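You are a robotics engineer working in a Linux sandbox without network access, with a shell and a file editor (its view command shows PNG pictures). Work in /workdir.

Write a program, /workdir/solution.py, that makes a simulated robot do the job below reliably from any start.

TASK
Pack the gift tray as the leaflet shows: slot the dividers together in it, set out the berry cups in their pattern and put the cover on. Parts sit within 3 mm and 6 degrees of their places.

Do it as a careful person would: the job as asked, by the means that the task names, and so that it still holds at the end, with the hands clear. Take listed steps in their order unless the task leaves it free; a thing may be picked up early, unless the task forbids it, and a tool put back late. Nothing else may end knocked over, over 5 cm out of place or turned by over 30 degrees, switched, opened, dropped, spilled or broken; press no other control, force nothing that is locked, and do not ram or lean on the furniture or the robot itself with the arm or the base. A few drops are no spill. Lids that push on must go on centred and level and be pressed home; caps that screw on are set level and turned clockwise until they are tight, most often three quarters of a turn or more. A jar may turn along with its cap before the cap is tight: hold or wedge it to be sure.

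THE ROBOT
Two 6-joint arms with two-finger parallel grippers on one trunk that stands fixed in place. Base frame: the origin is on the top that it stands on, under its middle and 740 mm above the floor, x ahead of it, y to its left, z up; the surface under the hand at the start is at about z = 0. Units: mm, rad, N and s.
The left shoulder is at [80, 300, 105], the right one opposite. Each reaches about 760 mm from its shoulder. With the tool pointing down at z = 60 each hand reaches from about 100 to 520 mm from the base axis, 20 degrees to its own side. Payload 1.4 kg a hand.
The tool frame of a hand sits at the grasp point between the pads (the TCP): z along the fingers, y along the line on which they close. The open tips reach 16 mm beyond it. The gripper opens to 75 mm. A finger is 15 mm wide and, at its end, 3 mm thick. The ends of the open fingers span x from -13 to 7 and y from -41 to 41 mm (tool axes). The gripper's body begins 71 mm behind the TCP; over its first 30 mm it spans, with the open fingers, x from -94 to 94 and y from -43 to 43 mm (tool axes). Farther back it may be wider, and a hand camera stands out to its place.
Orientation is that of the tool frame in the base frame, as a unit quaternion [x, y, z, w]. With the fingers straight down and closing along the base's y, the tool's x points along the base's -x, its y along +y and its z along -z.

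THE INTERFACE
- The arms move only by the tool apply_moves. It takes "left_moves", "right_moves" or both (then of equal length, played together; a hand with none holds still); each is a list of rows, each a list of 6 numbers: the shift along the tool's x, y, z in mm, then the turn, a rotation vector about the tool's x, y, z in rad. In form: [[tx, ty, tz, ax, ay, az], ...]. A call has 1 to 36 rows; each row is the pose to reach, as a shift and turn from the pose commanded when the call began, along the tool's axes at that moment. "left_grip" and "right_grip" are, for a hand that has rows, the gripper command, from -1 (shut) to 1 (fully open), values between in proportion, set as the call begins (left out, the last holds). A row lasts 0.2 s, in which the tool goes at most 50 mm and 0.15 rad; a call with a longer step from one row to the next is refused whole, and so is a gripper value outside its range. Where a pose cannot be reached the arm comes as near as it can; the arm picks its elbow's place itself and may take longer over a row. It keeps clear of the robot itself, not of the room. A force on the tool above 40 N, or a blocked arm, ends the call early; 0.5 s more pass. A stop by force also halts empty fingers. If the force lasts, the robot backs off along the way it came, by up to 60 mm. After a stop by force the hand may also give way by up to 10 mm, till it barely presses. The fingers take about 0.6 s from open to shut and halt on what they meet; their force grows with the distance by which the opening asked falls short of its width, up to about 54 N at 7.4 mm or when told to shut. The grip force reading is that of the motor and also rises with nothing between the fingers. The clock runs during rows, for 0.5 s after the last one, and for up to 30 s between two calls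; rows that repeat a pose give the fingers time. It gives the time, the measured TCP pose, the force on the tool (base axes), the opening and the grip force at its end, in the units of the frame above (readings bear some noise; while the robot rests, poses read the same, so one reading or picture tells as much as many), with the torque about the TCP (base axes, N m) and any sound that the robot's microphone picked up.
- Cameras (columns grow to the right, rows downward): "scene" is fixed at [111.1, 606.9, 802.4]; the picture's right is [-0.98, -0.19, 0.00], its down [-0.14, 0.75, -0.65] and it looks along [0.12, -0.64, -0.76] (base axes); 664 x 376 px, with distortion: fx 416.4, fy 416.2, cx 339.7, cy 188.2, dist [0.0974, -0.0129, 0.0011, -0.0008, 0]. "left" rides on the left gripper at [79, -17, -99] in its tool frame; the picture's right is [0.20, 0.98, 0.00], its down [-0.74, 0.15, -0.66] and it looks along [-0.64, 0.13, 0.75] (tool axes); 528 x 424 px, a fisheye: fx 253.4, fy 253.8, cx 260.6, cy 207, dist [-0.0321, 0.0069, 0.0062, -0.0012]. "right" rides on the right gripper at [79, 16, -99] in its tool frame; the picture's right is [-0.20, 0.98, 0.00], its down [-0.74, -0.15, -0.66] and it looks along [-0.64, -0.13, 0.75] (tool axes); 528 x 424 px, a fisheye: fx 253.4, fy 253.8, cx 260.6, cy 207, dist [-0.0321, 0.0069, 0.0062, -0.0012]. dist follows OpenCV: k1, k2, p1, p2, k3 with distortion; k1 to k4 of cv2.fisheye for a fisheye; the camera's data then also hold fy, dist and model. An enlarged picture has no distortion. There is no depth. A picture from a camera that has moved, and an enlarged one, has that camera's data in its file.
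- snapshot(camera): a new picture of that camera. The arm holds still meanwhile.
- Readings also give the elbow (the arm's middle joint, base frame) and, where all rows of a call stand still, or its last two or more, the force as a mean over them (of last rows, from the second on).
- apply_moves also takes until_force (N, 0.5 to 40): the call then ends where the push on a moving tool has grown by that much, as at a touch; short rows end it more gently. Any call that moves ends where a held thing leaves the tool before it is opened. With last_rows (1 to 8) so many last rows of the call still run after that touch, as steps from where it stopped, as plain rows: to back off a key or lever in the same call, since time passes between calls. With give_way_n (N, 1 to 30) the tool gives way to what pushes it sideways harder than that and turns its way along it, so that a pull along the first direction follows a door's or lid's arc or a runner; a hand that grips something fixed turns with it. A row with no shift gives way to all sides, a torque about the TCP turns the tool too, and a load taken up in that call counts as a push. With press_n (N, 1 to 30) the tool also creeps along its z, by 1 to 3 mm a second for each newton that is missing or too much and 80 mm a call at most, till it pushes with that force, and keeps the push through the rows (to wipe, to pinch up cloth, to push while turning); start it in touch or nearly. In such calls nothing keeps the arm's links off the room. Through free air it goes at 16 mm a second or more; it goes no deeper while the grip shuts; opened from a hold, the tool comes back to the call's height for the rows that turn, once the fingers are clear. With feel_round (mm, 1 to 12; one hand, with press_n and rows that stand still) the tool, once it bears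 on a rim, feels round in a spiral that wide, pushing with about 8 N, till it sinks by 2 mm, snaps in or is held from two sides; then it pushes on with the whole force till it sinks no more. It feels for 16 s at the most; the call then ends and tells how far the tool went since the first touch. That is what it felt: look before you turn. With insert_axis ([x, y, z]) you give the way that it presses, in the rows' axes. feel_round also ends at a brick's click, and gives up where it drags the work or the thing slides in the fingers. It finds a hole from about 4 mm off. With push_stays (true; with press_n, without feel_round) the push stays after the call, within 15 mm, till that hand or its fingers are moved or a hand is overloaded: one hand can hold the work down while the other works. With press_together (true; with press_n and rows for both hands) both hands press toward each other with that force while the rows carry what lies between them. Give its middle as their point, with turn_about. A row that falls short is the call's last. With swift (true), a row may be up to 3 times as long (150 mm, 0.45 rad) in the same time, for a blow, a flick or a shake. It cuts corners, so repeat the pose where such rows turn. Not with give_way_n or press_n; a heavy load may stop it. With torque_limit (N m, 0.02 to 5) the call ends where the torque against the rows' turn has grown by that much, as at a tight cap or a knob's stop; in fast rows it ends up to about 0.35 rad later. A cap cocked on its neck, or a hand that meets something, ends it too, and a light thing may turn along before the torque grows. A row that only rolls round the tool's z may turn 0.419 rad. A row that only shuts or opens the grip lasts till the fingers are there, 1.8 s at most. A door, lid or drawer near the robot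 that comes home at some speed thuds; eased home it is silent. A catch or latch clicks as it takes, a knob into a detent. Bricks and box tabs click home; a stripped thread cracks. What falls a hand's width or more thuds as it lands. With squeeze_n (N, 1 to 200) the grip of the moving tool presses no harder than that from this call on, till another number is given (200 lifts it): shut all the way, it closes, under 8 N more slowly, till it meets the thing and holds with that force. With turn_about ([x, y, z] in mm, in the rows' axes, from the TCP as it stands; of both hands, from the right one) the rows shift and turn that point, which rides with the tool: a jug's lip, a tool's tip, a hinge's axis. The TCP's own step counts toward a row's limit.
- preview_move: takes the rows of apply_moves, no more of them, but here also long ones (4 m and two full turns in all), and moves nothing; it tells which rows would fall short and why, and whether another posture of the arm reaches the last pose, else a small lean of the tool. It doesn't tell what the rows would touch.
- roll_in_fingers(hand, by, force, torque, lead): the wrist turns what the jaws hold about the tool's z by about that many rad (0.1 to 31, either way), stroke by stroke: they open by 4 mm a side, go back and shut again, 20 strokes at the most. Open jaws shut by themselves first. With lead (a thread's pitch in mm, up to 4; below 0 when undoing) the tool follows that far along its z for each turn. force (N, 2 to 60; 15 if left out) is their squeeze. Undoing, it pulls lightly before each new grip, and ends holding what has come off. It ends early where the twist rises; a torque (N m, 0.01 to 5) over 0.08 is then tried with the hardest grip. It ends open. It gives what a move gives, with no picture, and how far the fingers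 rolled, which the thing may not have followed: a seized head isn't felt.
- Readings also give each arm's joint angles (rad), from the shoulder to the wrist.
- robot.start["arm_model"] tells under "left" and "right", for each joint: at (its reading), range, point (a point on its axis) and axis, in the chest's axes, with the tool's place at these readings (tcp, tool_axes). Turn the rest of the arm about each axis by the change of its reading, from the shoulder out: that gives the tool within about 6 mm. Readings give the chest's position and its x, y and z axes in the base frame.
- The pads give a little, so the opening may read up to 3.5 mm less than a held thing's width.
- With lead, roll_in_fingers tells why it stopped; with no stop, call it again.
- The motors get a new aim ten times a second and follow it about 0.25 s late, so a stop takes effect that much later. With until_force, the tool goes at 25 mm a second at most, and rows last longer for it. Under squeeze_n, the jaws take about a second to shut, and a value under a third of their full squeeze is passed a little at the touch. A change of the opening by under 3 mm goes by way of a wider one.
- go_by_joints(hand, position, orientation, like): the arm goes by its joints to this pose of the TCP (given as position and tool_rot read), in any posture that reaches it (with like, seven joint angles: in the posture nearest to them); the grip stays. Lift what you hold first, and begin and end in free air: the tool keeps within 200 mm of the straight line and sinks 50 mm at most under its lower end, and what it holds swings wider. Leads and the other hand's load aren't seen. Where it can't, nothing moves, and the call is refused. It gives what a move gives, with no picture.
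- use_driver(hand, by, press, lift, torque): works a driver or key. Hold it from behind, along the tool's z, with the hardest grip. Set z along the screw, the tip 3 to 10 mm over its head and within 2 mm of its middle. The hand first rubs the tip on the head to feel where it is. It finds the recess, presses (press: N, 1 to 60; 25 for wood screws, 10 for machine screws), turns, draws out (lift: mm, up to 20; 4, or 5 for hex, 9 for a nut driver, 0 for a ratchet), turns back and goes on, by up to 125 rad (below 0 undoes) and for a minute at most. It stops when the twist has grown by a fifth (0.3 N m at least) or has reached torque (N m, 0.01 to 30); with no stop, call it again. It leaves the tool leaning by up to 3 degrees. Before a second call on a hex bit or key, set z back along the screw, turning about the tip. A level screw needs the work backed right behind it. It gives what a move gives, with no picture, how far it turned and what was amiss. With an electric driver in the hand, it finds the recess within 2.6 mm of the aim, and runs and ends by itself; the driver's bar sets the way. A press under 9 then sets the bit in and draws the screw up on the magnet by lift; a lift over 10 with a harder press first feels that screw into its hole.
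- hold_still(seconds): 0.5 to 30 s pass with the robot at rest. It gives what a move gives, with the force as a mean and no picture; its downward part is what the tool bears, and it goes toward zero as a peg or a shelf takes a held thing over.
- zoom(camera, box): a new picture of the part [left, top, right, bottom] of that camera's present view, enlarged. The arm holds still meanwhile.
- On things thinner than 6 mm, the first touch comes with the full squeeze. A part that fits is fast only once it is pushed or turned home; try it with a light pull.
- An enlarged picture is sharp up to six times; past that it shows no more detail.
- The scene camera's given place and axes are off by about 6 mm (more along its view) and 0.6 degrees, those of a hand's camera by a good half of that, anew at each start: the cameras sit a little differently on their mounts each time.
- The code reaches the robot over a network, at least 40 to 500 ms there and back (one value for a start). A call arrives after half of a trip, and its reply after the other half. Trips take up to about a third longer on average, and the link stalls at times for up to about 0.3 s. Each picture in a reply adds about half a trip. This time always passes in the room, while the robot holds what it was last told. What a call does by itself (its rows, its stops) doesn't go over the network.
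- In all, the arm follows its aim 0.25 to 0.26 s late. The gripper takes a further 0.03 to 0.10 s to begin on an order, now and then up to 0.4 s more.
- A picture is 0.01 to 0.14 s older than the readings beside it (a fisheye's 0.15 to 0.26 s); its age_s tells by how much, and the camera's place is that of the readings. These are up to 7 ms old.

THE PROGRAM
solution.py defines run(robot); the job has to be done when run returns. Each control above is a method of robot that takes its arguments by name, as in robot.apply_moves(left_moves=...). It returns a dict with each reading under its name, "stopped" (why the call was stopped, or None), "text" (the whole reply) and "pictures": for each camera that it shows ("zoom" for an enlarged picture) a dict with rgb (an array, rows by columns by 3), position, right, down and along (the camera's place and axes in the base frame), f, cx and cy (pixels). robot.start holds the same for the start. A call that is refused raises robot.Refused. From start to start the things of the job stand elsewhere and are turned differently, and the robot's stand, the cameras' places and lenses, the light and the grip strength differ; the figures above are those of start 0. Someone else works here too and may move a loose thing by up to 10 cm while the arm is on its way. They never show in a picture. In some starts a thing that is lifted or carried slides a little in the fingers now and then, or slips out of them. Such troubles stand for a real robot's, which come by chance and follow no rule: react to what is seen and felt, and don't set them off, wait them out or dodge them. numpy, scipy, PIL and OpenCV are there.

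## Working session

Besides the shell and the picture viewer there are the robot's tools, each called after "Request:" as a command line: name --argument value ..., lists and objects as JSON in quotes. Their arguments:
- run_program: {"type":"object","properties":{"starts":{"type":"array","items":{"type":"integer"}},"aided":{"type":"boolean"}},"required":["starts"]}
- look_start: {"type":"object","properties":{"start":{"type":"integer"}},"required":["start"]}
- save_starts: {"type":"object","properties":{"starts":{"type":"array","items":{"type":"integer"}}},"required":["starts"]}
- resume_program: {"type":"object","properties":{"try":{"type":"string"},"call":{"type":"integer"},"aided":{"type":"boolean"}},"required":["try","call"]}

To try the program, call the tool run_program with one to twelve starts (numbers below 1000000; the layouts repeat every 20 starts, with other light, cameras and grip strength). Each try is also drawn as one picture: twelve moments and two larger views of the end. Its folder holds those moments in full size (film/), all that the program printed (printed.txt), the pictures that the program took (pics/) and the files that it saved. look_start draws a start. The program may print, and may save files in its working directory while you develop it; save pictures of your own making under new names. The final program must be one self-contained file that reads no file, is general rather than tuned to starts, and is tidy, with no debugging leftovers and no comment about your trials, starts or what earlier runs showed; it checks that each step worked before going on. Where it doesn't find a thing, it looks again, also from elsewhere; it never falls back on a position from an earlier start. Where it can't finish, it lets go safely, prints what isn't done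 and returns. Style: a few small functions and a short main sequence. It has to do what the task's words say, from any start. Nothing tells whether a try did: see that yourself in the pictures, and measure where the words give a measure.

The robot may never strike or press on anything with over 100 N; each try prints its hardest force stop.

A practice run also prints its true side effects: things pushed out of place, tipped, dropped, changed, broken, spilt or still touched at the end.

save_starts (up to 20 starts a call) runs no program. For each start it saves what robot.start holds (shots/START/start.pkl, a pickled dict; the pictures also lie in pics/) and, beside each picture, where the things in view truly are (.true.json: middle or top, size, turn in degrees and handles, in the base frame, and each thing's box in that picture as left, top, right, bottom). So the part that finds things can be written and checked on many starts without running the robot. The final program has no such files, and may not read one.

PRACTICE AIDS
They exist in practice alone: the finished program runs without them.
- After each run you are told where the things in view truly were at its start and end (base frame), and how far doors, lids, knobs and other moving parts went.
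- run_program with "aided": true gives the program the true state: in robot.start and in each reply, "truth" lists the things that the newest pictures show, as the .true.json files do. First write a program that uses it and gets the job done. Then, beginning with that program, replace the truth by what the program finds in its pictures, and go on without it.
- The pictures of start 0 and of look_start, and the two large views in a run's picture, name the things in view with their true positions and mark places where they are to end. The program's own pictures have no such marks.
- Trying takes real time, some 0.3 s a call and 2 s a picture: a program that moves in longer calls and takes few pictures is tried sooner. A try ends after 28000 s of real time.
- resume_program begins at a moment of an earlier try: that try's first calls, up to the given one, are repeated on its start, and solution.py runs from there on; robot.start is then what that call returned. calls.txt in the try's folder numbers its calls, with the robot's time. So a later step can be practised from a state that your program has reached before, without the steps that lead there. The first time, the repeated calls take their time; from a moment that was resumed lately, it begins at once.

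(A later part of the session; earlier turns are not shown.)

```bash
cd /workdir; wc -l src/*.py; ls dev; ls
```

```text
  110 src/a_geometry.py
  252 src/b_picture.py
  196 src/c_arm.py
  339 src/d_parts.py
  144 src/e_bench.py
  572 src/f_steps.py
 1613 total
__pycache__
bot.py
cal_007_start12_left.pkl
cal_007_start12_right.pkl
cal_007_start20_left.pkl
cal_007_start20_right.pkl
calls.py
col.py
e1.py
ed.py
edge.py
err.pkl
foot.py
geo.py
lg.sh
mk.py
score.py
src_013
t1.py
t10.py
t11.py
t12.py
t13.py
t14.py
t15.py
t16.py
t17.py
t18.py
t19.py
t2.py
t20.py
t21.py
t22.py
t23.py
t24.py
t25.py
t26.py
t27.py
t28.py
t29.py
t3.py
t30.py
t31.py
t32.py
t33.py
t34.py
t35.py
t36.py
t37.py
t38.py
t39.py
t4.py
t40.py
t41.py
t42.py
t43.py
t44.py
t45.py
t46.py
t47.py
t48.py
t49.py
t5.py
t50.py
t51.py
t52.py
t53.py
t54.py
t55.py
t56.py
t57.py
t58.py
t59.py
t6.py
t60.py
t61.py
t62.py
t63.py
t64.py
t65.py
t66.py
t67.py
t68.py
t69.py
t7.py
t70.py
t71.py
t72.py
t73.py
t74.py
t75.py
t76.py
t77.py
t8.py
t9.py
tr.py
view.py
vw.py
x1.py
x2.py
x3.py
x4.py
x5.py
dev
m.png
main.py
mont.py
pics
runs
shots
solution.py
src
start0
tab.py
```

```bash
cd /workdir; cat src/a_geometry.py src/b_picture.py
```

```text
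"""Packs the berry gift tray: gold dividers, white dividers, berry cups, cover.

Everything is reckoned in the board's frame: origin on the table under the tray's usual place,
x away from the robot, y to its left, z up; mm and rad. The joint readings are some degrees
off, so each picture of a hand camera is matched to the tray and its board, which corrects
a model of the arm. Parts are measured in the same pictures, before, in and after the grip.
"""
import contextlib
import copy
import itertools

import cv2
import numpy as np
from numpy.linalg import inv, norm
from scipy.linalg import block_diag
from scipy.spatial.transform import Rotation

# The kit.
BOARD_Z, FLOOR_Z, RIM_Z = 12.0, 17.0, 45.0
BOARD = ((-115, -370, 0), (215, 370, BOARD_Z))
MAT = ((-112, -367.5, 0), (212.5, 367.5, BOARD_Z))
TRAY = [((-97, -97, BOARD_Z), (97, 97, FLOOR_Z)),
        ((-87, -87, FLOOR_Z), (-85, 87, RIM_Z)), ((85, -87, FLOOR_Z), (87, 87, RIM_Z)),
        ((-87, -87, FLOOR_Z), (87, -85, RIM_Z)), ((-87, 85, FLOOR_Z), (87, 87, RIM_Z))]
HOLDERS = [(-75, 255), (-30, 255), (140, 0), (185, 0)]
HOLDER_BLOCKS = [((x - 9.3, y + end - 8, BOARD_Z), (x + 9.3, y + end + 8, BOARD_Z + 12)) for x, y in HOLDERS for end in (-62, 62)]
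PITCH = 57.0


class Failed(Exception):
    """A step that did not work."""


# ---------------------------------------------------------------- geometry

def pose(shift=(0, 0, 0), turn=(0, 0, 0)):
    """4 x 4 transforms from shifts and rotation vectors."""
    shift, turn = np.broadcast_arrays(np.array(shift, float), np.array(turn, float))
    out = np.zeros(shift.shape[:-1] + (4, 4))
    out[..., :3, :3] = Rotation.from_rotvec(turn.reshape(-1, 3).copy()).as_matrix().reshape(out.shape[:-2] + (3, 3))
    out[..., :3, 3], out[..., 3, 3] = shift, 1
    return out


def pose6(x):
    return pose(x[..., :3], x[..., 3:])


def vector6(transform):
    """The inverse of pose6."""
    turn = Rotation.from_matrix(transform[..., :3, :3].reshape(-1, 3, 3)).as_rotvec()
    return np.concatenate([transform[..., :3, 3], turn.reshape(transform.shape[:-2] + (3,))], -1)


def about(axis, degrees):
    return pose(turn=np.radians(degrees) * np.eye(3)["xyz".index(axis)])


def turns(axis, degrees):
    return np.array([about(axis, angle) for angle in degrees])


def pairs(first, second):
    """Every transform of one list followed by every one of another."""
    return (np.array(first)[:, None] @ np.array(second)).reshape(-1, 4, 4)


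def moved(transform, points):
    return np.asarray(points, float) @ transform[..., :3, :3].swapaxes(-1, -2) + transform[..., None, :3, 3]


def unit(v):
    return v / (norm(v, axis=-1, keepdims=True) + 1e-12)


def raised(transform, height):
    return pose((0, 0, height)) @ transform


def gap(goal, now):
    """Shift and turn from one pose to another, in the board's axes."""
    turn = vector6(goal @ inv(now))[..., 3:]
    return np.concatenate([goal[..., :3, 3] - now[..., :3, 3], turn], -1)


def lean(transform):
    """Degrees between the pose's z and the vertical."""
    return np.degrees(np.arccos(np.clip(transform[2, 2], -1, 1)))


def spread(shift, degrees):
    """Covariance of a pose from its standard deviations."""
    return np.diag(np.r_[np.broadcast_to(shift, 3), np.radians(np.broadcast_to(degrees, 3))] ** 2 + 1e-12)


def block(low, high, rounding=0.0, frame=np.eye(4)):
    """A rounded box: its pose, its half size and the radius that is added all round."""
    return frame @ pose(np.add(low, high) / 2), np.subtract(high, low) / 2, rounding


def rod(start, end, radius):
    across = np.cross((0, 0, 1), end - start)
    return block((0, 0, 0), (0, 0, norm(end - start)), radius, pose(start, unit(across) * np.arctan2(norm(across), (end - start)[2])))


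def corners(frame, half, rounding):
    return moved(frame, (half + rounding) * list(itertools.product((-1, 1), repeat=3)))


DOWN = about("y", 180)


# ---------------------------------------------------------------- pictures

TEAL, PURPLE, WOOD, WHITE, PINK, DARK, LEAF, RED, RIBBON, BLACK, OTHER = (1 << k for k in range(11))
GOLD, ANY = WOOD | DARK, (1 << 11) - 1
NO_MATCHES = np.zeros((0, 3)), np.zeros((0, 2)), np.zeros(0), 8


def colour_labels(red, blue, light, milky):
    """One colour bit a pixel, from log(R/G), log(B/G) and the brightness. Through the milky cover, colours are faint."""
    neutral = (abs(red - 0.02) < 0.14) & (abs(blue + 0.04) < 0.15)
    around = cv2.morphologyEx(cv2.blur(light, (15, 15)), cv2.MORPH_CLOSE, np.ones((121, 121)))
    rules = [(BLACK, (light < 14) | (neutral & (light < 56))),
             (TEAL, (red < (-0.03 if milky else -0.13)) & (blue > -0.22)),
             (PURPLE, (blue > 0.22) & (red > 0.05) & (blue > red - 0.1) | milky & (blue > 0.01) & (red < 0.15)),
             (RIBBON, (red > 0.48) & (blue > 0.08)),
             (RED, red > 0.7),
             (LEAF, (red < 0.03) & (blue < -0.33)),
             (WHITE, neutral),
             (PINK, (red > 0.15) & (blue > -0.1)),
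             (DARK, (red > 0.12) & (light < around * np.clip(0.58 + 2.5 * (red + blue), 0.25, 0.8))),
             (WOOD, blue < -0.18)]
    return np.select([rule for _, rule in rules], [label for label, _ in rules], OTHER).astype(np.uint16)


def no_cast():
    return np.array([0, 0, 100.0])


class Picture:
    """A picture with its lens and colour labels. The camera's colour cast shows on the mat, the least red thing; cast sums it up."""

    def __init__(self, data, cast=None, milky=False):
        self.focal = np.array([data["f"], data.get("fy", data["f"])])
        self.centre = np.array([data["cx"], data["cy"]])
        self.fisheye = data.get("model") == "fisheye"
        self.bend = np.r_[1, data.get("dist", [0, 0])[:4 if self.fisheye else 2]][::-1]
        self.camera = pose(data["position"], Rotation.from_matrix(np.c_[data["right"], data["down"], data["along"]]).as_rotvec())
        self.rgb = cv2.GaussianBlur(data["rgb"].astype(np.float32), (0, 0), 0.6)
        logs, light = np.log(self.rgb + 4), self.rgb.mean(2)
        red, blue = logs[..., 0] - logs[..., 1], logs[..., 2] - logs[..., 1]
        cast, plain = no_cast() if cast is None else cast, (abs(blue) < 0.3) & (light > 45)
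        mat = plain & (red < min(np.percentile(np.r_[red[plain], 0], 2) + 0.1, (cast[0] + 16) / cast[2] - 0.14))
        if mat.sum() > 500 and not milky:
            cast += mat.sum() * np.array([np.median(red[mat]) + 0.24, np.median(blue[mat]), 1])
        self.labels = colour_labels(red - cast[0] / cast[2], blue - cast[1] / cast[2], light, milky)
        self.hidden = cv2.dilate((cv2.blur(light, (5, 5)) < 5).astype(np.uint8), np.ones((7, 7)))

    def pixels(self, points):
        """Where points, given in the camera's frame, appear."""
        across = np.hypot(points[..., 0], points[..., 1]) + 1e-9
        angle = np.arctan2(across, points[..., 2])
        radius = np.minimum(angle, 1.7) if self.fisheye else np.tan(np.minimum(angle, 1.0))
        return points[..., :2] * (radius * np.polyval(self.bend, radius ** 2) / across)[..., None] * self.focal + self.centre

    def rays(self, pixels):
        flat = (pixels - self.centre) / self.focal
        radius = bent = norm(flat, axis=-1, keepdims=True)
        for _ in range(6):
            radius = bent / np.polyval(self.bend, radius ** 2)
        angle = radius if self.fisheye else np.arctan(radius)
        return np.concatenate([unit(flat) * np.sin(angle), np.cos(angle)], -1)

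    def labels_at(self, pixels):
        """The labels at these pixels; 0 outside the picture and behind the gripper."""
        last = np.array(self.labels.shape[::-1]) - 1
        u, v = np.moveaxis(np.clip(np.rint(pixels), 0, last).astype(int), -1, 0)
        return self.labels[v, u] * (((pixels >= 1) & (pixels < last)).all(-1) & (self.hidden[v, u] == 0))

    def labels_on(self, points):
        return self.labels_at(self.pixels(moved(inv(self.camera), points)))

    def hide(self, points, margin):
        """Marks the pixels that a convex body with these corners, given in the camera's frame, covers."""
        hull = cv2.convexHull(np.rint(self.pixels(points)).astype(np.int32))
        cv2.fillConvexPoly(self.hidden, hull, 1)
        cv2.polylines(self.hidden, [hull], True, 1, margin)

    def without(self, blocks):
        """The same picture with these blocks hidden."""
        picture = copy.copy(self)
        picture.hidden = self.hidden.copy()
        for known in blocks:
            picture.hide(moved(inv(self.camera), corners(*known)), 7)
        return picture

    def edges(self, pixels, normals, inner, outer, reach, by_light):
        """How far along each normal the colour turns from inner to outer, or NaN."""
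        steps = np.arange(-reach - 5, reach + 5.1, 0.5)
        lines = (pixels[:, None] + steps[:, None] * normals[:, None]).astype(np.float32)
        side = (normals[:, None, ::-1] * (1, -1)).astype(np.float32)
        rgb = sum(cv2.remap(self.rgb, lines + s * side, None, cv2.INTER_LINEAR, borderMode=cv2.BORDER_REPLICATE) for s in (-1, 1)) / 2
        labels, at = self.labels_at(lines), np.arange(10, len(steps) - 10)
        slope = rgb[:, at + 1] - rgb[:, at - 1]
        light = slope @ (0.3, 0.59, 0.11)
        hue = np.hypot(slope[..., 0] - slope[..., 1], slope[..., 2] - slope[..., 1])
        alike = (inner == outer)[:, None]
        strength = np.where(alike, -light, np.hypot(hue, by_light * light))
        before, after = (np.bitwise_or.reduce([labels[:, at + s * k] for k in range(2, 9)]) for s in (-1, 1))
        fits = (before & inner[:, None] > 0) & (after & outer[:, None] > 0) & (labels[:, at - 3] > 0) & (labels[:, at + 3] > 0)
        fits &= alike | (labels[:, at + 7] & inner[:, None] == 0) & (labels[:, at - 4] & outer[:, None] & ~inner[:, None] & (TEAL | PURPLE) == 0)
        peak = (strength >= np.roll(strength, 1, 1)) & (strength >= np.roll(strength, -1, 1)) & (strength > 3)
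        score = (fits & peak) * strength * np.exp(-0.5 * (steps[at] / reach) ** 2)
        best, row = score[:, 1:-1].argmax(1) + 1, np.arange(len(pixels))
        a, b, c = (strength[row, best + k] for k in (-1, 0, 1))
        offset = steps[at[best]] + 0.5 * np.clip((a - c) / (2 * (a - 2 * b + c) - 1e-9), -0.5, 0.5)
        return np.where(score[row, best] > 0, offset, np.nan)


class Outlined:
    """A shape that is matched by the edges along its outline."""

    def matches(self, picture, seen, reach):
        """Its points, directions in the picture and where along these the points were found; and how many were sought."""
        points, normals, inner, outer = self.outline(picture, seen)
        if reach > 3:
            points, normals, inner, outer = (a[inner & outer != PURPLE] for a in (points, normals, inner, outer))
        if len(points) < 8:
            return NO_MATCHES
        pixels = picture.pixels(moved(seen, points))
        places = (pixels * normals).sum(1) + picture.edges(pixels, normals, inner, outer, reach, self.by_light)
        found = ~np.isnan(places)
        return points[found], normals[found], places[found], len(points)


class Boxes(Outlined):
    """A thing made of coloured boxes (low corner, high corner, colour), seen against a background colour."""

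    def __init__(self, boxes, background, by_light=0.0, spacing=3.0):
        self.low, self.high, self.colour = (np.array(column) for column in zip(*boxes))
        self.background, self.by_light = background, by_light
        points, along = [], []
        for low, high, axis in ((*box[:2], axis) for box in boxes for axis in range(3)):
            choices = [(low[k], high[k]) for k in range(3)]
            length = high[axis] - low[axis]
            if length > 8:
                choices[axis] = np.linspace(low[axis] + 3, high[axis] - 3, int(length / spacing))
                points += itertools.product(*choices)
                along += [np.eye(3)[axis]] * (len(points) - len(along))
        self.points, self.along = np.array(points, float), np.array(along)

    def first_hit(self, eye, rays):
        """Distance, colour and whether it is a top face, for each ray."""
        with np.errstate(divide="ignore", invalid="ignore"):
            ends = np.array([(corner - eye) / rays[:, None] for corner in (self.low, self.high)])
        enter, leave = ends.min(0), ends.max(0).min(2)
        distance = np.where((enter.max(2) <= leave) & (leave > 0), enter.max(2), np.inf)
        row, box = np.arange(len(rays)), distance.argmin(1)
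        distance, top = distance[row, box], enter[row, box].argmax(1) == 2
        missed = np.isinf(distance) | (self.colour[box] == TEAL) & ~top
        return distance, np.where(missed, self.background, self.colour[box]), top

    def outline(self, picture, seen):
        """Edge points in view, their normals in the picture and the colours on both sides."""
        eye = inv(seen)[:3, 3]
        keep = picture.labels_at(picture.pixels(moved(seen, self.points))) > 0
        keep[keep] = self.first_hit(eye, unit(self.points[keep] - eye))[0] > norm(self.points[keep] - eye, axis=1) - 0.3
        points = self.points[keep]
        pixels = picture.pixels(moved(seen, points))
        normals = unit(picture.pixels(moved(seen, points + 0.3 * self.along[keep])) - pixels)[:, ::-1] * (1, -1)
        (_, inner, top), (_, outer, outer_top) = (self.first_hit(eye, picture.rays(pixels + s * normals) @ seen[:3, :3]) for s in (-1.2, 1.2))
        flip = np.where(inner == outer, outer_top, inner == self.background)
        keep = (inner != outer) | (inner == PURPLE) & (top != outer_top)
        normals[flip] *= -1
        return points[keep], normals[keep], np.where(flip, outer, inner)[keep], np.where(flip, inner, outer)[keep]


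def fit(views, mean, cov, reaches):
    """Finds the parameters, with this prior, at which shapes match pictures. A view is a picture, a shape and a
    function from parameters to its pose in the camera. Returns them, their covariance and each view's matched share."""
    x, nudges, prior = np.array(mean, float), np.sqrt(np.diag(cov)) * 1e-3, inv(cov)
    for reach in reaches:
        matches = [shape.matches(picture, seen_at(x), reach) for picture, shape, seen_at in views]
        for scale in np.maximum(reach / np.array([2.5, 4, 6]), 0.55):
            trials = x + np.vstack([0 * x, np.diag(nudges)])
            by_view = [(picture.pixels(moved(seen_at(trials), points)) * normals).sum(-1) - places
                       for (picture, _, seen_at), (points, normals, places, _) in zip(views, matches)]
            misses = np.hstack(by_view)
            slopes, weights = ((misses[1:] - misses[0]) / nudges[:, None]).T, 0.25 / (scale ** 2 + misses[0] ** 2)
            information = prior + slopes.T @ (slopes * weights[:, None])
            x = x - np.linalg.solve(information, slopes.T @ (weights * misses[0]) + prior @ (x - mean))
    return x, inv(information), [(abs(misses[0]) < 1.2).sum() / match[3] for misses, match in zip(by_view, matches)]


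def fit_pose(pictures, shapes, guess, frame, cov, reaches):
    """A thing's pose in the board's frame, from a guess whose covariance is given in another frame; and the matched shares."""
    def seen_in(picture):
        before, after = inv(picture.camera) @ frame, inv(frame) @ guess
        return lambda x: before @ pose6(x) @ after
    x, _, shares = fit([(picture, shape, seen_in(picture)) for picture in pictures for shape in shapes], np.zeros(6), cov, reaches)
    return frame @ pose6(x) @ inv(frame) @ guess, shares


LANDMARKS = Boxes([(*MAT, TEAL)] + [(*box, GOLD) for box in HOLDER_BLOCKS], WOOD)


class Fingertips(Outlined):
    """The outline of both fingertips at an opening, in the tool's frame."""
    by_light = 1.0
    LINES = [((6.8, 1.8, 14), (6.6, 5.6, -6), 16), ((4, 0, 16.2), (-4, 0, 16.1), 5),
             ((-7.3, 0, 14), (-19.9, 0, 0), 10), ((5.2, 1, 16.9), (5.2, 2, 16.9), 4)]

    def __init__(self, width):
        points = np.vstack([np.linspace(a, b, n) for a, b, n in self.LINES])
        ahead = points + np.vstack([np.tile(np.subtract(b, a) * 0.01, (n, 1)) for a, b, n in self.LINES])
        self.points, self.ahead, self.inside = (np.vstack([(p + (0, width / 2, 0)) * (1, s, 1) for s in (-1, 1)])
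                                                for p in (points, ahead, np.tile((2.0, 1, 2), (len(points), 1))))

    def outline(self, picture, seen):
        pixels, ahead, inside = (picture.pixels(moved(seen, p)) for p in (self.points, self.ahead, self.inside))
        normals = unit(ahead - pixels)[:, ::-1] * (1, -1)
        normals *= np.sign(((inside - pixels) * normals).sum(1))[:, None]
        return self.points, normals, np.full(len(pixels), ANY), np.full(len(pixels), ANY)


def hide_gripper(picture, lens, width):
    """Marks the pixels that the fingers and the gripper's body cover."""
    tip = [(6.8, 2, 16), (5, 0, 16.5), (-5.5, 0, 16), (-5.5, 2, 16), (6.8, 7, -14), (-30, 0, -14), (6.8, 0, -14)]
    root = tip[4:] + [(10, 0, -66), (10, 27, -66), (-45, 0, -40), (-45, 12, -40)]
    parts = [(np.array(part) + (0, width / 2, 0)) * (1, s, 1) for part in (tip, root) for s in (-1, 1)]
    parts.append([(12, y, -66) for y in range(-70, 71, 10)] + [(0, -70, -150), (0, 70, -150)])
    for part in parts:
        picture.hide(moved(inv(lens), part), 3)


def plane(xs, ys, z):
    return np.stack(np.meshgrid(xs, ys, [z], indexing="ij"), -1)[:, :, 0].astype(float)


def best_match(grid, maps, pattern, size, yaws):
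    """Slides and turns a pattern (weights for each map, by x and y) over maps of a grid. Returns its best score and pose."""
    steps = np.arange(-size, size + 1) * (grid[0, 1, 1] - grid[0, 0, 1])
    best = (0, None)
    for yaw in yaws:
        x, y, _ = np.moveaxis(plane(steps, steps, 0) @ about("z", yaw)[:3, :3], -1, 0)
        score = sum(cv2.filter2D(seen.astype(np.float32), -1, weights, borderType=cv2.BORDER_CONSTANT) for seen, weights in zip(maps, pattern(x, y)))
        if score.max() > best[0]:
            best = (score.max(), pose(grid.reshape(-1, 3)[score.argmax()] * (1, 1, 0)) @ about("z", yaw))
    return best


def find_tray(pictures):
    """The tray's pose in the base frame, roughly: where a purple square lies on the teal mat."""
    def pattern(x, y):
        tray = np.maximum(abs(x), abs(y)) < 94
        mat = (x > MAT[0][0]) & (x < MAT[1][0]) & (abs(y) < MAT[1][1]) & ~tray
        return 3.0 * tray - mat, mat - 2.0 * tray, -1.0 * (mat | tray)
    grid = plane(range(-150, 750, 6), range(-900, 900, 6), 22)
    labels = np.array([p.labels_on(grid) for p in pictures])
    score, place = best_match(grid, [(labels == colour).any(0) for colour in (PURPLE, TEAL, WOOD)], pattern, 75, range(-30, 31, 3))
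    return place if score > 1200 else None
```

```bash
cd /workdir; cat src/c_arm.py
```

```text
# ---------------------------------------------------------------- arms

SIDES, JOINTS = ("left", "right"), [0, 1, 3, 4, 5, 6]
FOLDED = (-0.3, 1.9, 1.35, np.pi / 2, 0)
FRICTION = np.array([5, 12, 10, 8, 7, 8]) / 1000
STAND, OFFSET, SAG, PLAY, LOCAL, TOOL = (slice(k, k + 6) for k in range(0, 36, 6))
DOUBT = np.concatenate([(25, 25, 3, 0.01, 0.01, 0.06), [0.05] * 6, [0.02] * 6, [0.002] * 6, [0.002] * 6, [1.5] * 3, [0.005] * 3])


class Arm:
    """One arm: its corrected kinematics, its camera and its moves."""

    def __init__(self, robot, side, stand):
        self.robot, self.side, self.stand = robot, side, stand
        model = {key: np.array(value, float) for key, value in robot.start["arm_model"][side].items()}
        chest = robot.start["chest position"]
        self.zero, self.limits = model["at"][JOINTS], model["range"][JOINTS].T + [[0.04], [-0.04]]
        self.axes, self.pivots = unit(model["axis"][JOINTS]), model["point"][JOINTS] + chest
        self.twists = np.zeros((6, 4, 4))
        self.twists[:, :3, :3], self.twists[:, :3, 3] = np.cross(np.eye(3), self.axes[:, None]), np.cross(self.pivots, self.axes)
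        self.end = pose(model["tcp"] + chest, Rotation.from_matrix(model["tool_axes"].T).as_rotvec())
        self.errors, self.cov = np.zeros(36), np.diag(DOUBT ** 2)
        self.joints, self.slack, self.droop = self.zero, np.zeros(6), np.zeros(6)
        self.aim = self.partner = self.load = self.hold = None
        self.note(robot.start)
        picture, self.cast = Picture(robot.start["pictures"][side]), no_cast()
        self.lens = inv(self.reading) @ picture.camera
        self.find_fingertips(picture, spread(3.5, 0.35), (18, 10, 6, 3, 2))

    def find_fingertips(self, picture, cov, reaches):
        """Corrects the camera's place on the gripper."""
        x, _, shares = fit([(picture, Fingertips(self.width), lambda x: inv(self.lens @ pose6(x)))], np.zeros(6), cov, reaches)
        if shares[0] > 0.6:
            self.lens = self.lens @ pose6(x)

    def chain(self, joints):
        """The tool, the joints' axes and their pivots in the base frame, as the readings have it."""
        turns = (joints - self.zero)[..., None, None]
        steps = np.eye(4) + np.sin(turns) * self.twists + (1 - np.cos(turns)) * (self.twists @ self.twists)
        links = np.stack(list(itertools.accumulate(np.moveaxis(steps, -3, 0), np.matmul)), -3)
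        axes, pivots = (np.einsum("...kij,kj->...ki", links[..., :3, :3], v) for v in (self.axes, self.pivots))
        return links[..., 5, :, :] @ self.end, axes, pivots + links[..., :3, 3]

    def truly(self, joints, errors=None):
        """The same in the board's frame, as they truly lie."""
        errors = self.errors if errors is None else errors
        tool, axes, pivots = self.chain(joints)
        lever = (tool[..., :3, 3] - 110 * tool[..., :3, 2])[..., None, :] - pivots
        weight = np.cross(axes, lever)[..., 2] / 300
        tool, axes, pivots = self.chain(joints + errors[..., OFFSET] + errors[..., LOCAL]
                                        + errors[..., SAG] * weight + errors[..., PLAY] * self.slack)
        stand = pose6(errors[..., STAND]) @ self.stand
        return stand @ tool @ pose6(errors[..., TOOL]), axes @ stand[..., :3, :3].swapaxes(-1, -2), moved(stand, pivots)

    @property
    def tool(self):
        return self.truly(self.joints)[0]

    @property
    def offers(self):
        """Whether it holds a part that the other hand has to take over."""
        return self.load is not None and self.hold is Strip.BY_EDGES

    def shoulder(self):
        return self.truly(self.joints)[2][0]

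    def way_out(self, tool):
        """The way up from a tool pose, which slants outward where the shoulder overhangs."""
        out = (tool[..., :3, 3] - self.shoulder()) * (1, 1, 0)
        return (0, 0, 1) + 0.7 * unit(out) * (norm(out, axis=-1, keepdims=True) < 115)

    def backed(self, tool, distance):
        """A tool pose drawn back, as nearly that way as the plane of its pads allows."""
        way, across = self.way_out(tool), tool[..., :3, 1]
        return pose(distance * unit(way - across * (way * across).sum(-1, keepdims=True))) @ tool

    def solve(self, goals, seed=None):
        """Postures that bring the tool to these poses, and how far each falls short. The turn gives way first."""
        if seed is None:
            x, y, _ = (moved(inv(self.stand), goals[:, :3, 3]) - self.pivots[0]).T
            seed = np.c_[np.arctan2(y, x) * self.axes[0, 2], np.tile((0.4, 1.2, 1.2, np.pi / 2, 0), (len(goals), 1))]
        joints, weights = seed + np.zeros((len(goals), 6)), np.repeat([1, 60], 3)
        for _ in range(14):
            tool, axes, pivots = self.truly(joints)
            miss = gap(goals, tool) * weights
            if abs(miss).max() < 0.02:
                break
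            slopes = np.concatenate([np.cross(axes, tool[:, None, :3, 3] - pivots), axes], -1) * weights
            for _ in range(2):
                step = np.linalg.solve(slopes @ slopes.swapaxes(1, 2) + 20 * np.eye(6), slopes @ miss[..., None])[..., 0]
                slopes[(joints <= self.limits[0]) & (step < 0) | (joints >= self.limits[1]) & (step > 0)] = 0
            joints = np.clip(joints + step / np.maximum(1, abs(step).max(1, keepdims=True) / 0.5), *self.limits)
        return joints, norm(miss, axis=1)

    def note(self, reply):
        """Takes in the readings of a reply."""
        joints = np.array(reply[self.side + "_joint angles"])[JOINTS]
        change, self.joints = joints - self.joints, joints
        self.slack = np.clip(self.slack + change / 0.003, -1, 1)
        keep = np.ones(36)
        keep[LOCAL] = np.exp(-abs(change) / 0.5 - 0.01)
        self.errors = self.errors * keep
        self.cov = self.cov * np.outer(keep, keep) + np.diag(DOUBT ** 2 * (1 - keep ** 2))
        self.width = reply[self.side + "_width"]
        self.reading = pose(reply[self.side + "_position"], Rotation.from_quat(reply[self.side + "_tool_rot"]).as_rotvec())

    def look(self, tray, milky):
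        """Takes a picture and corrects the arm's model by the board and the tray in it. Returns it and the tray's place."""
        picture, place = Picture(self.robot.snapshot(camera=self.side)["pictures"][self.side], self.cast, milky), tray.place
        hide_gripper(picture, self.lens, self.width)

        def board_seen(x):
            return inv(self.truly(self.joints, x[..., :36])[0] @ self.lens)
        views = [(picture, LANDMARKS, board_seen), (picture, tray.shapes[0], lambda x: board_seen(x) @ tray.place @ pose6(x[..., 36:]))]
        mean, doubt = np.r_[self.errors, np.zeros(6)], block_diag(self.cov, tray.DRIFT)
        for reaches in ((6, 3, 2), (20, 12, 6, 3, 2), (60, 40, 20, 12, 6, 3, 2))[int(self.cov[0, 0] == DOUBT[0] ** 2) * 2:]:
            x, cov, shares = fit(views, mean, doubt, reaches)
            picture.shares = np.multiply(shares, 1.8 if milky else 1)
            if sum(picture.shares) > 0.35 * np.count_nonzero(picture.shares) > 0 and (x - mean) @ np.linalg.solve(doubt, x - mean) < 70:
                self.errors, self.cov, place = x[:36], cov[:36, :36], place @ pose6(x[36:])
                break
        else:
            picture.shares = [0, 0]
        picture.camera = self.tool @ self.lens
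        return picture, place

    def play(self, rows, **options):
        """Sends rows in calls of at most 36. Tells whether they all ran."""
        if self.aim is None:
            self.aim, here = self.joints, self.chain(self.joints)[0]
            with contextlib.suppress(self.robot.Refused):
                self.robot.go_by_joints(hand=self.side, position=here[:3, 3].tolist(),
                                        orientation=Rotation.from_matrix(here[:3, :3]).as_quat().tolist())
        aims = self.paced([self.aim, *rows], 48, 0.145)
        for first in range(0, len(aims), 36):
            batch = np.array(aims[first:first + 36])
            moves = vector6(inv(self.chain(self.aim)[0]) @ self.chain(batch)[0])
            reply = self.robot.apply_moves(**{self.side + "_moves": moves.tolist()}, **options)
            self.note(reply)
            self.aim = batch[-1]
            if reply["stopped"] or "out of reach" in reply["text"]:
                self.aim = self.partner.aim = None
                return False
        return True

    def paced(self, postures, step, turn):
        """The way through these postures in rows of at most this step and turn."""
        rows = []
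        for a, b in zip(postures, postures[1:]):
            tools = self.chain(np.linspace(a, b, 9))[0]
            strides = 8 * norm(gap(tools[1:], tools[:-1]).reshape(8, 2, 3), axis=2) / (step, turn)
            rows += list(np.linspace(a, b, int(strides.max()) + 2)[1:])
        return rows

    def follow(self, postures):
        """Moves through postures. The aim leads each joint by its friction, and lets that lead go at the end."""
        reached, lead, rows = self.joints, 0, []
        for row in self.paced([self.joints, *postures], 35, 0.12):
            moving = abs(row - reached) > 0.0012
            lead = np.where(moving, np.sign(row - reached) * FRICTION, lead)
            reached = np.where(moving, row, reached)
            rows.append(reached + lead)
        return self.play(np.array([*rows, rows[-1], reached]) + self.droop)

    def glide(self, goal, step=10, sway=None):
        """Moves the tool along a straight line, or in a zigzag that sways by this shift to either side of it."""
        start = self.tool
        shift, turn = gap(goal, start).reshape(2, 3)
        shares = np.linspace(0, 1, int(max(norm(shift) / step, norm(turn) / 0.06)) + 2)[1:, None]
        line = pose(start[:3, 3] + shares * shift, shares * turn) @ pose(turn=vector6(start)[3:])
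        if np.any(sway):
            line[:-1, :3, 3] += np.outer((-1) ** np.arange(len(line) - 1), sway)
            line = np.repeat(line, 2, 0)
        return self.follow(self.solve(line, self.joints)[0])

    def off_by(self, goal, lever):
        """How far the tool is from a pose; turns count by this lever."""
        return norm(gap(goal, self.tool) * (1, 1, 0.5, lever / 2, lever / 2, lever))

    def settle(self, goal, within, lever=40):
        """Glides to a pose and trims till the tool is there, learning how far the joints droop. Tells whether it got near."""
        for trim in range(5):
            miss = self.off_by(goal, lever)
            if miss < within or miss > 6 and trim > 1 or not self.glide(goal):
                break
            self.droop = np.clip(0.6 * self.droop + 0.4 * (self.aim - self.joints), -0.015, 0.015)
        return self.off_by(goal, lever) < within + 2.5

    def grip(self, width, squeeze=200):
        """Sets the opening. A stop halts the fingers, so they are told again."""
        for _ in range(2):
            if self.play([self.joints if self.aim is None else self.aim], squeeze_n=squeeze,
                         **{self.side + "_grip": float(np.clip(width / 37.5 - 1, -1, 1))}):
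                break
```

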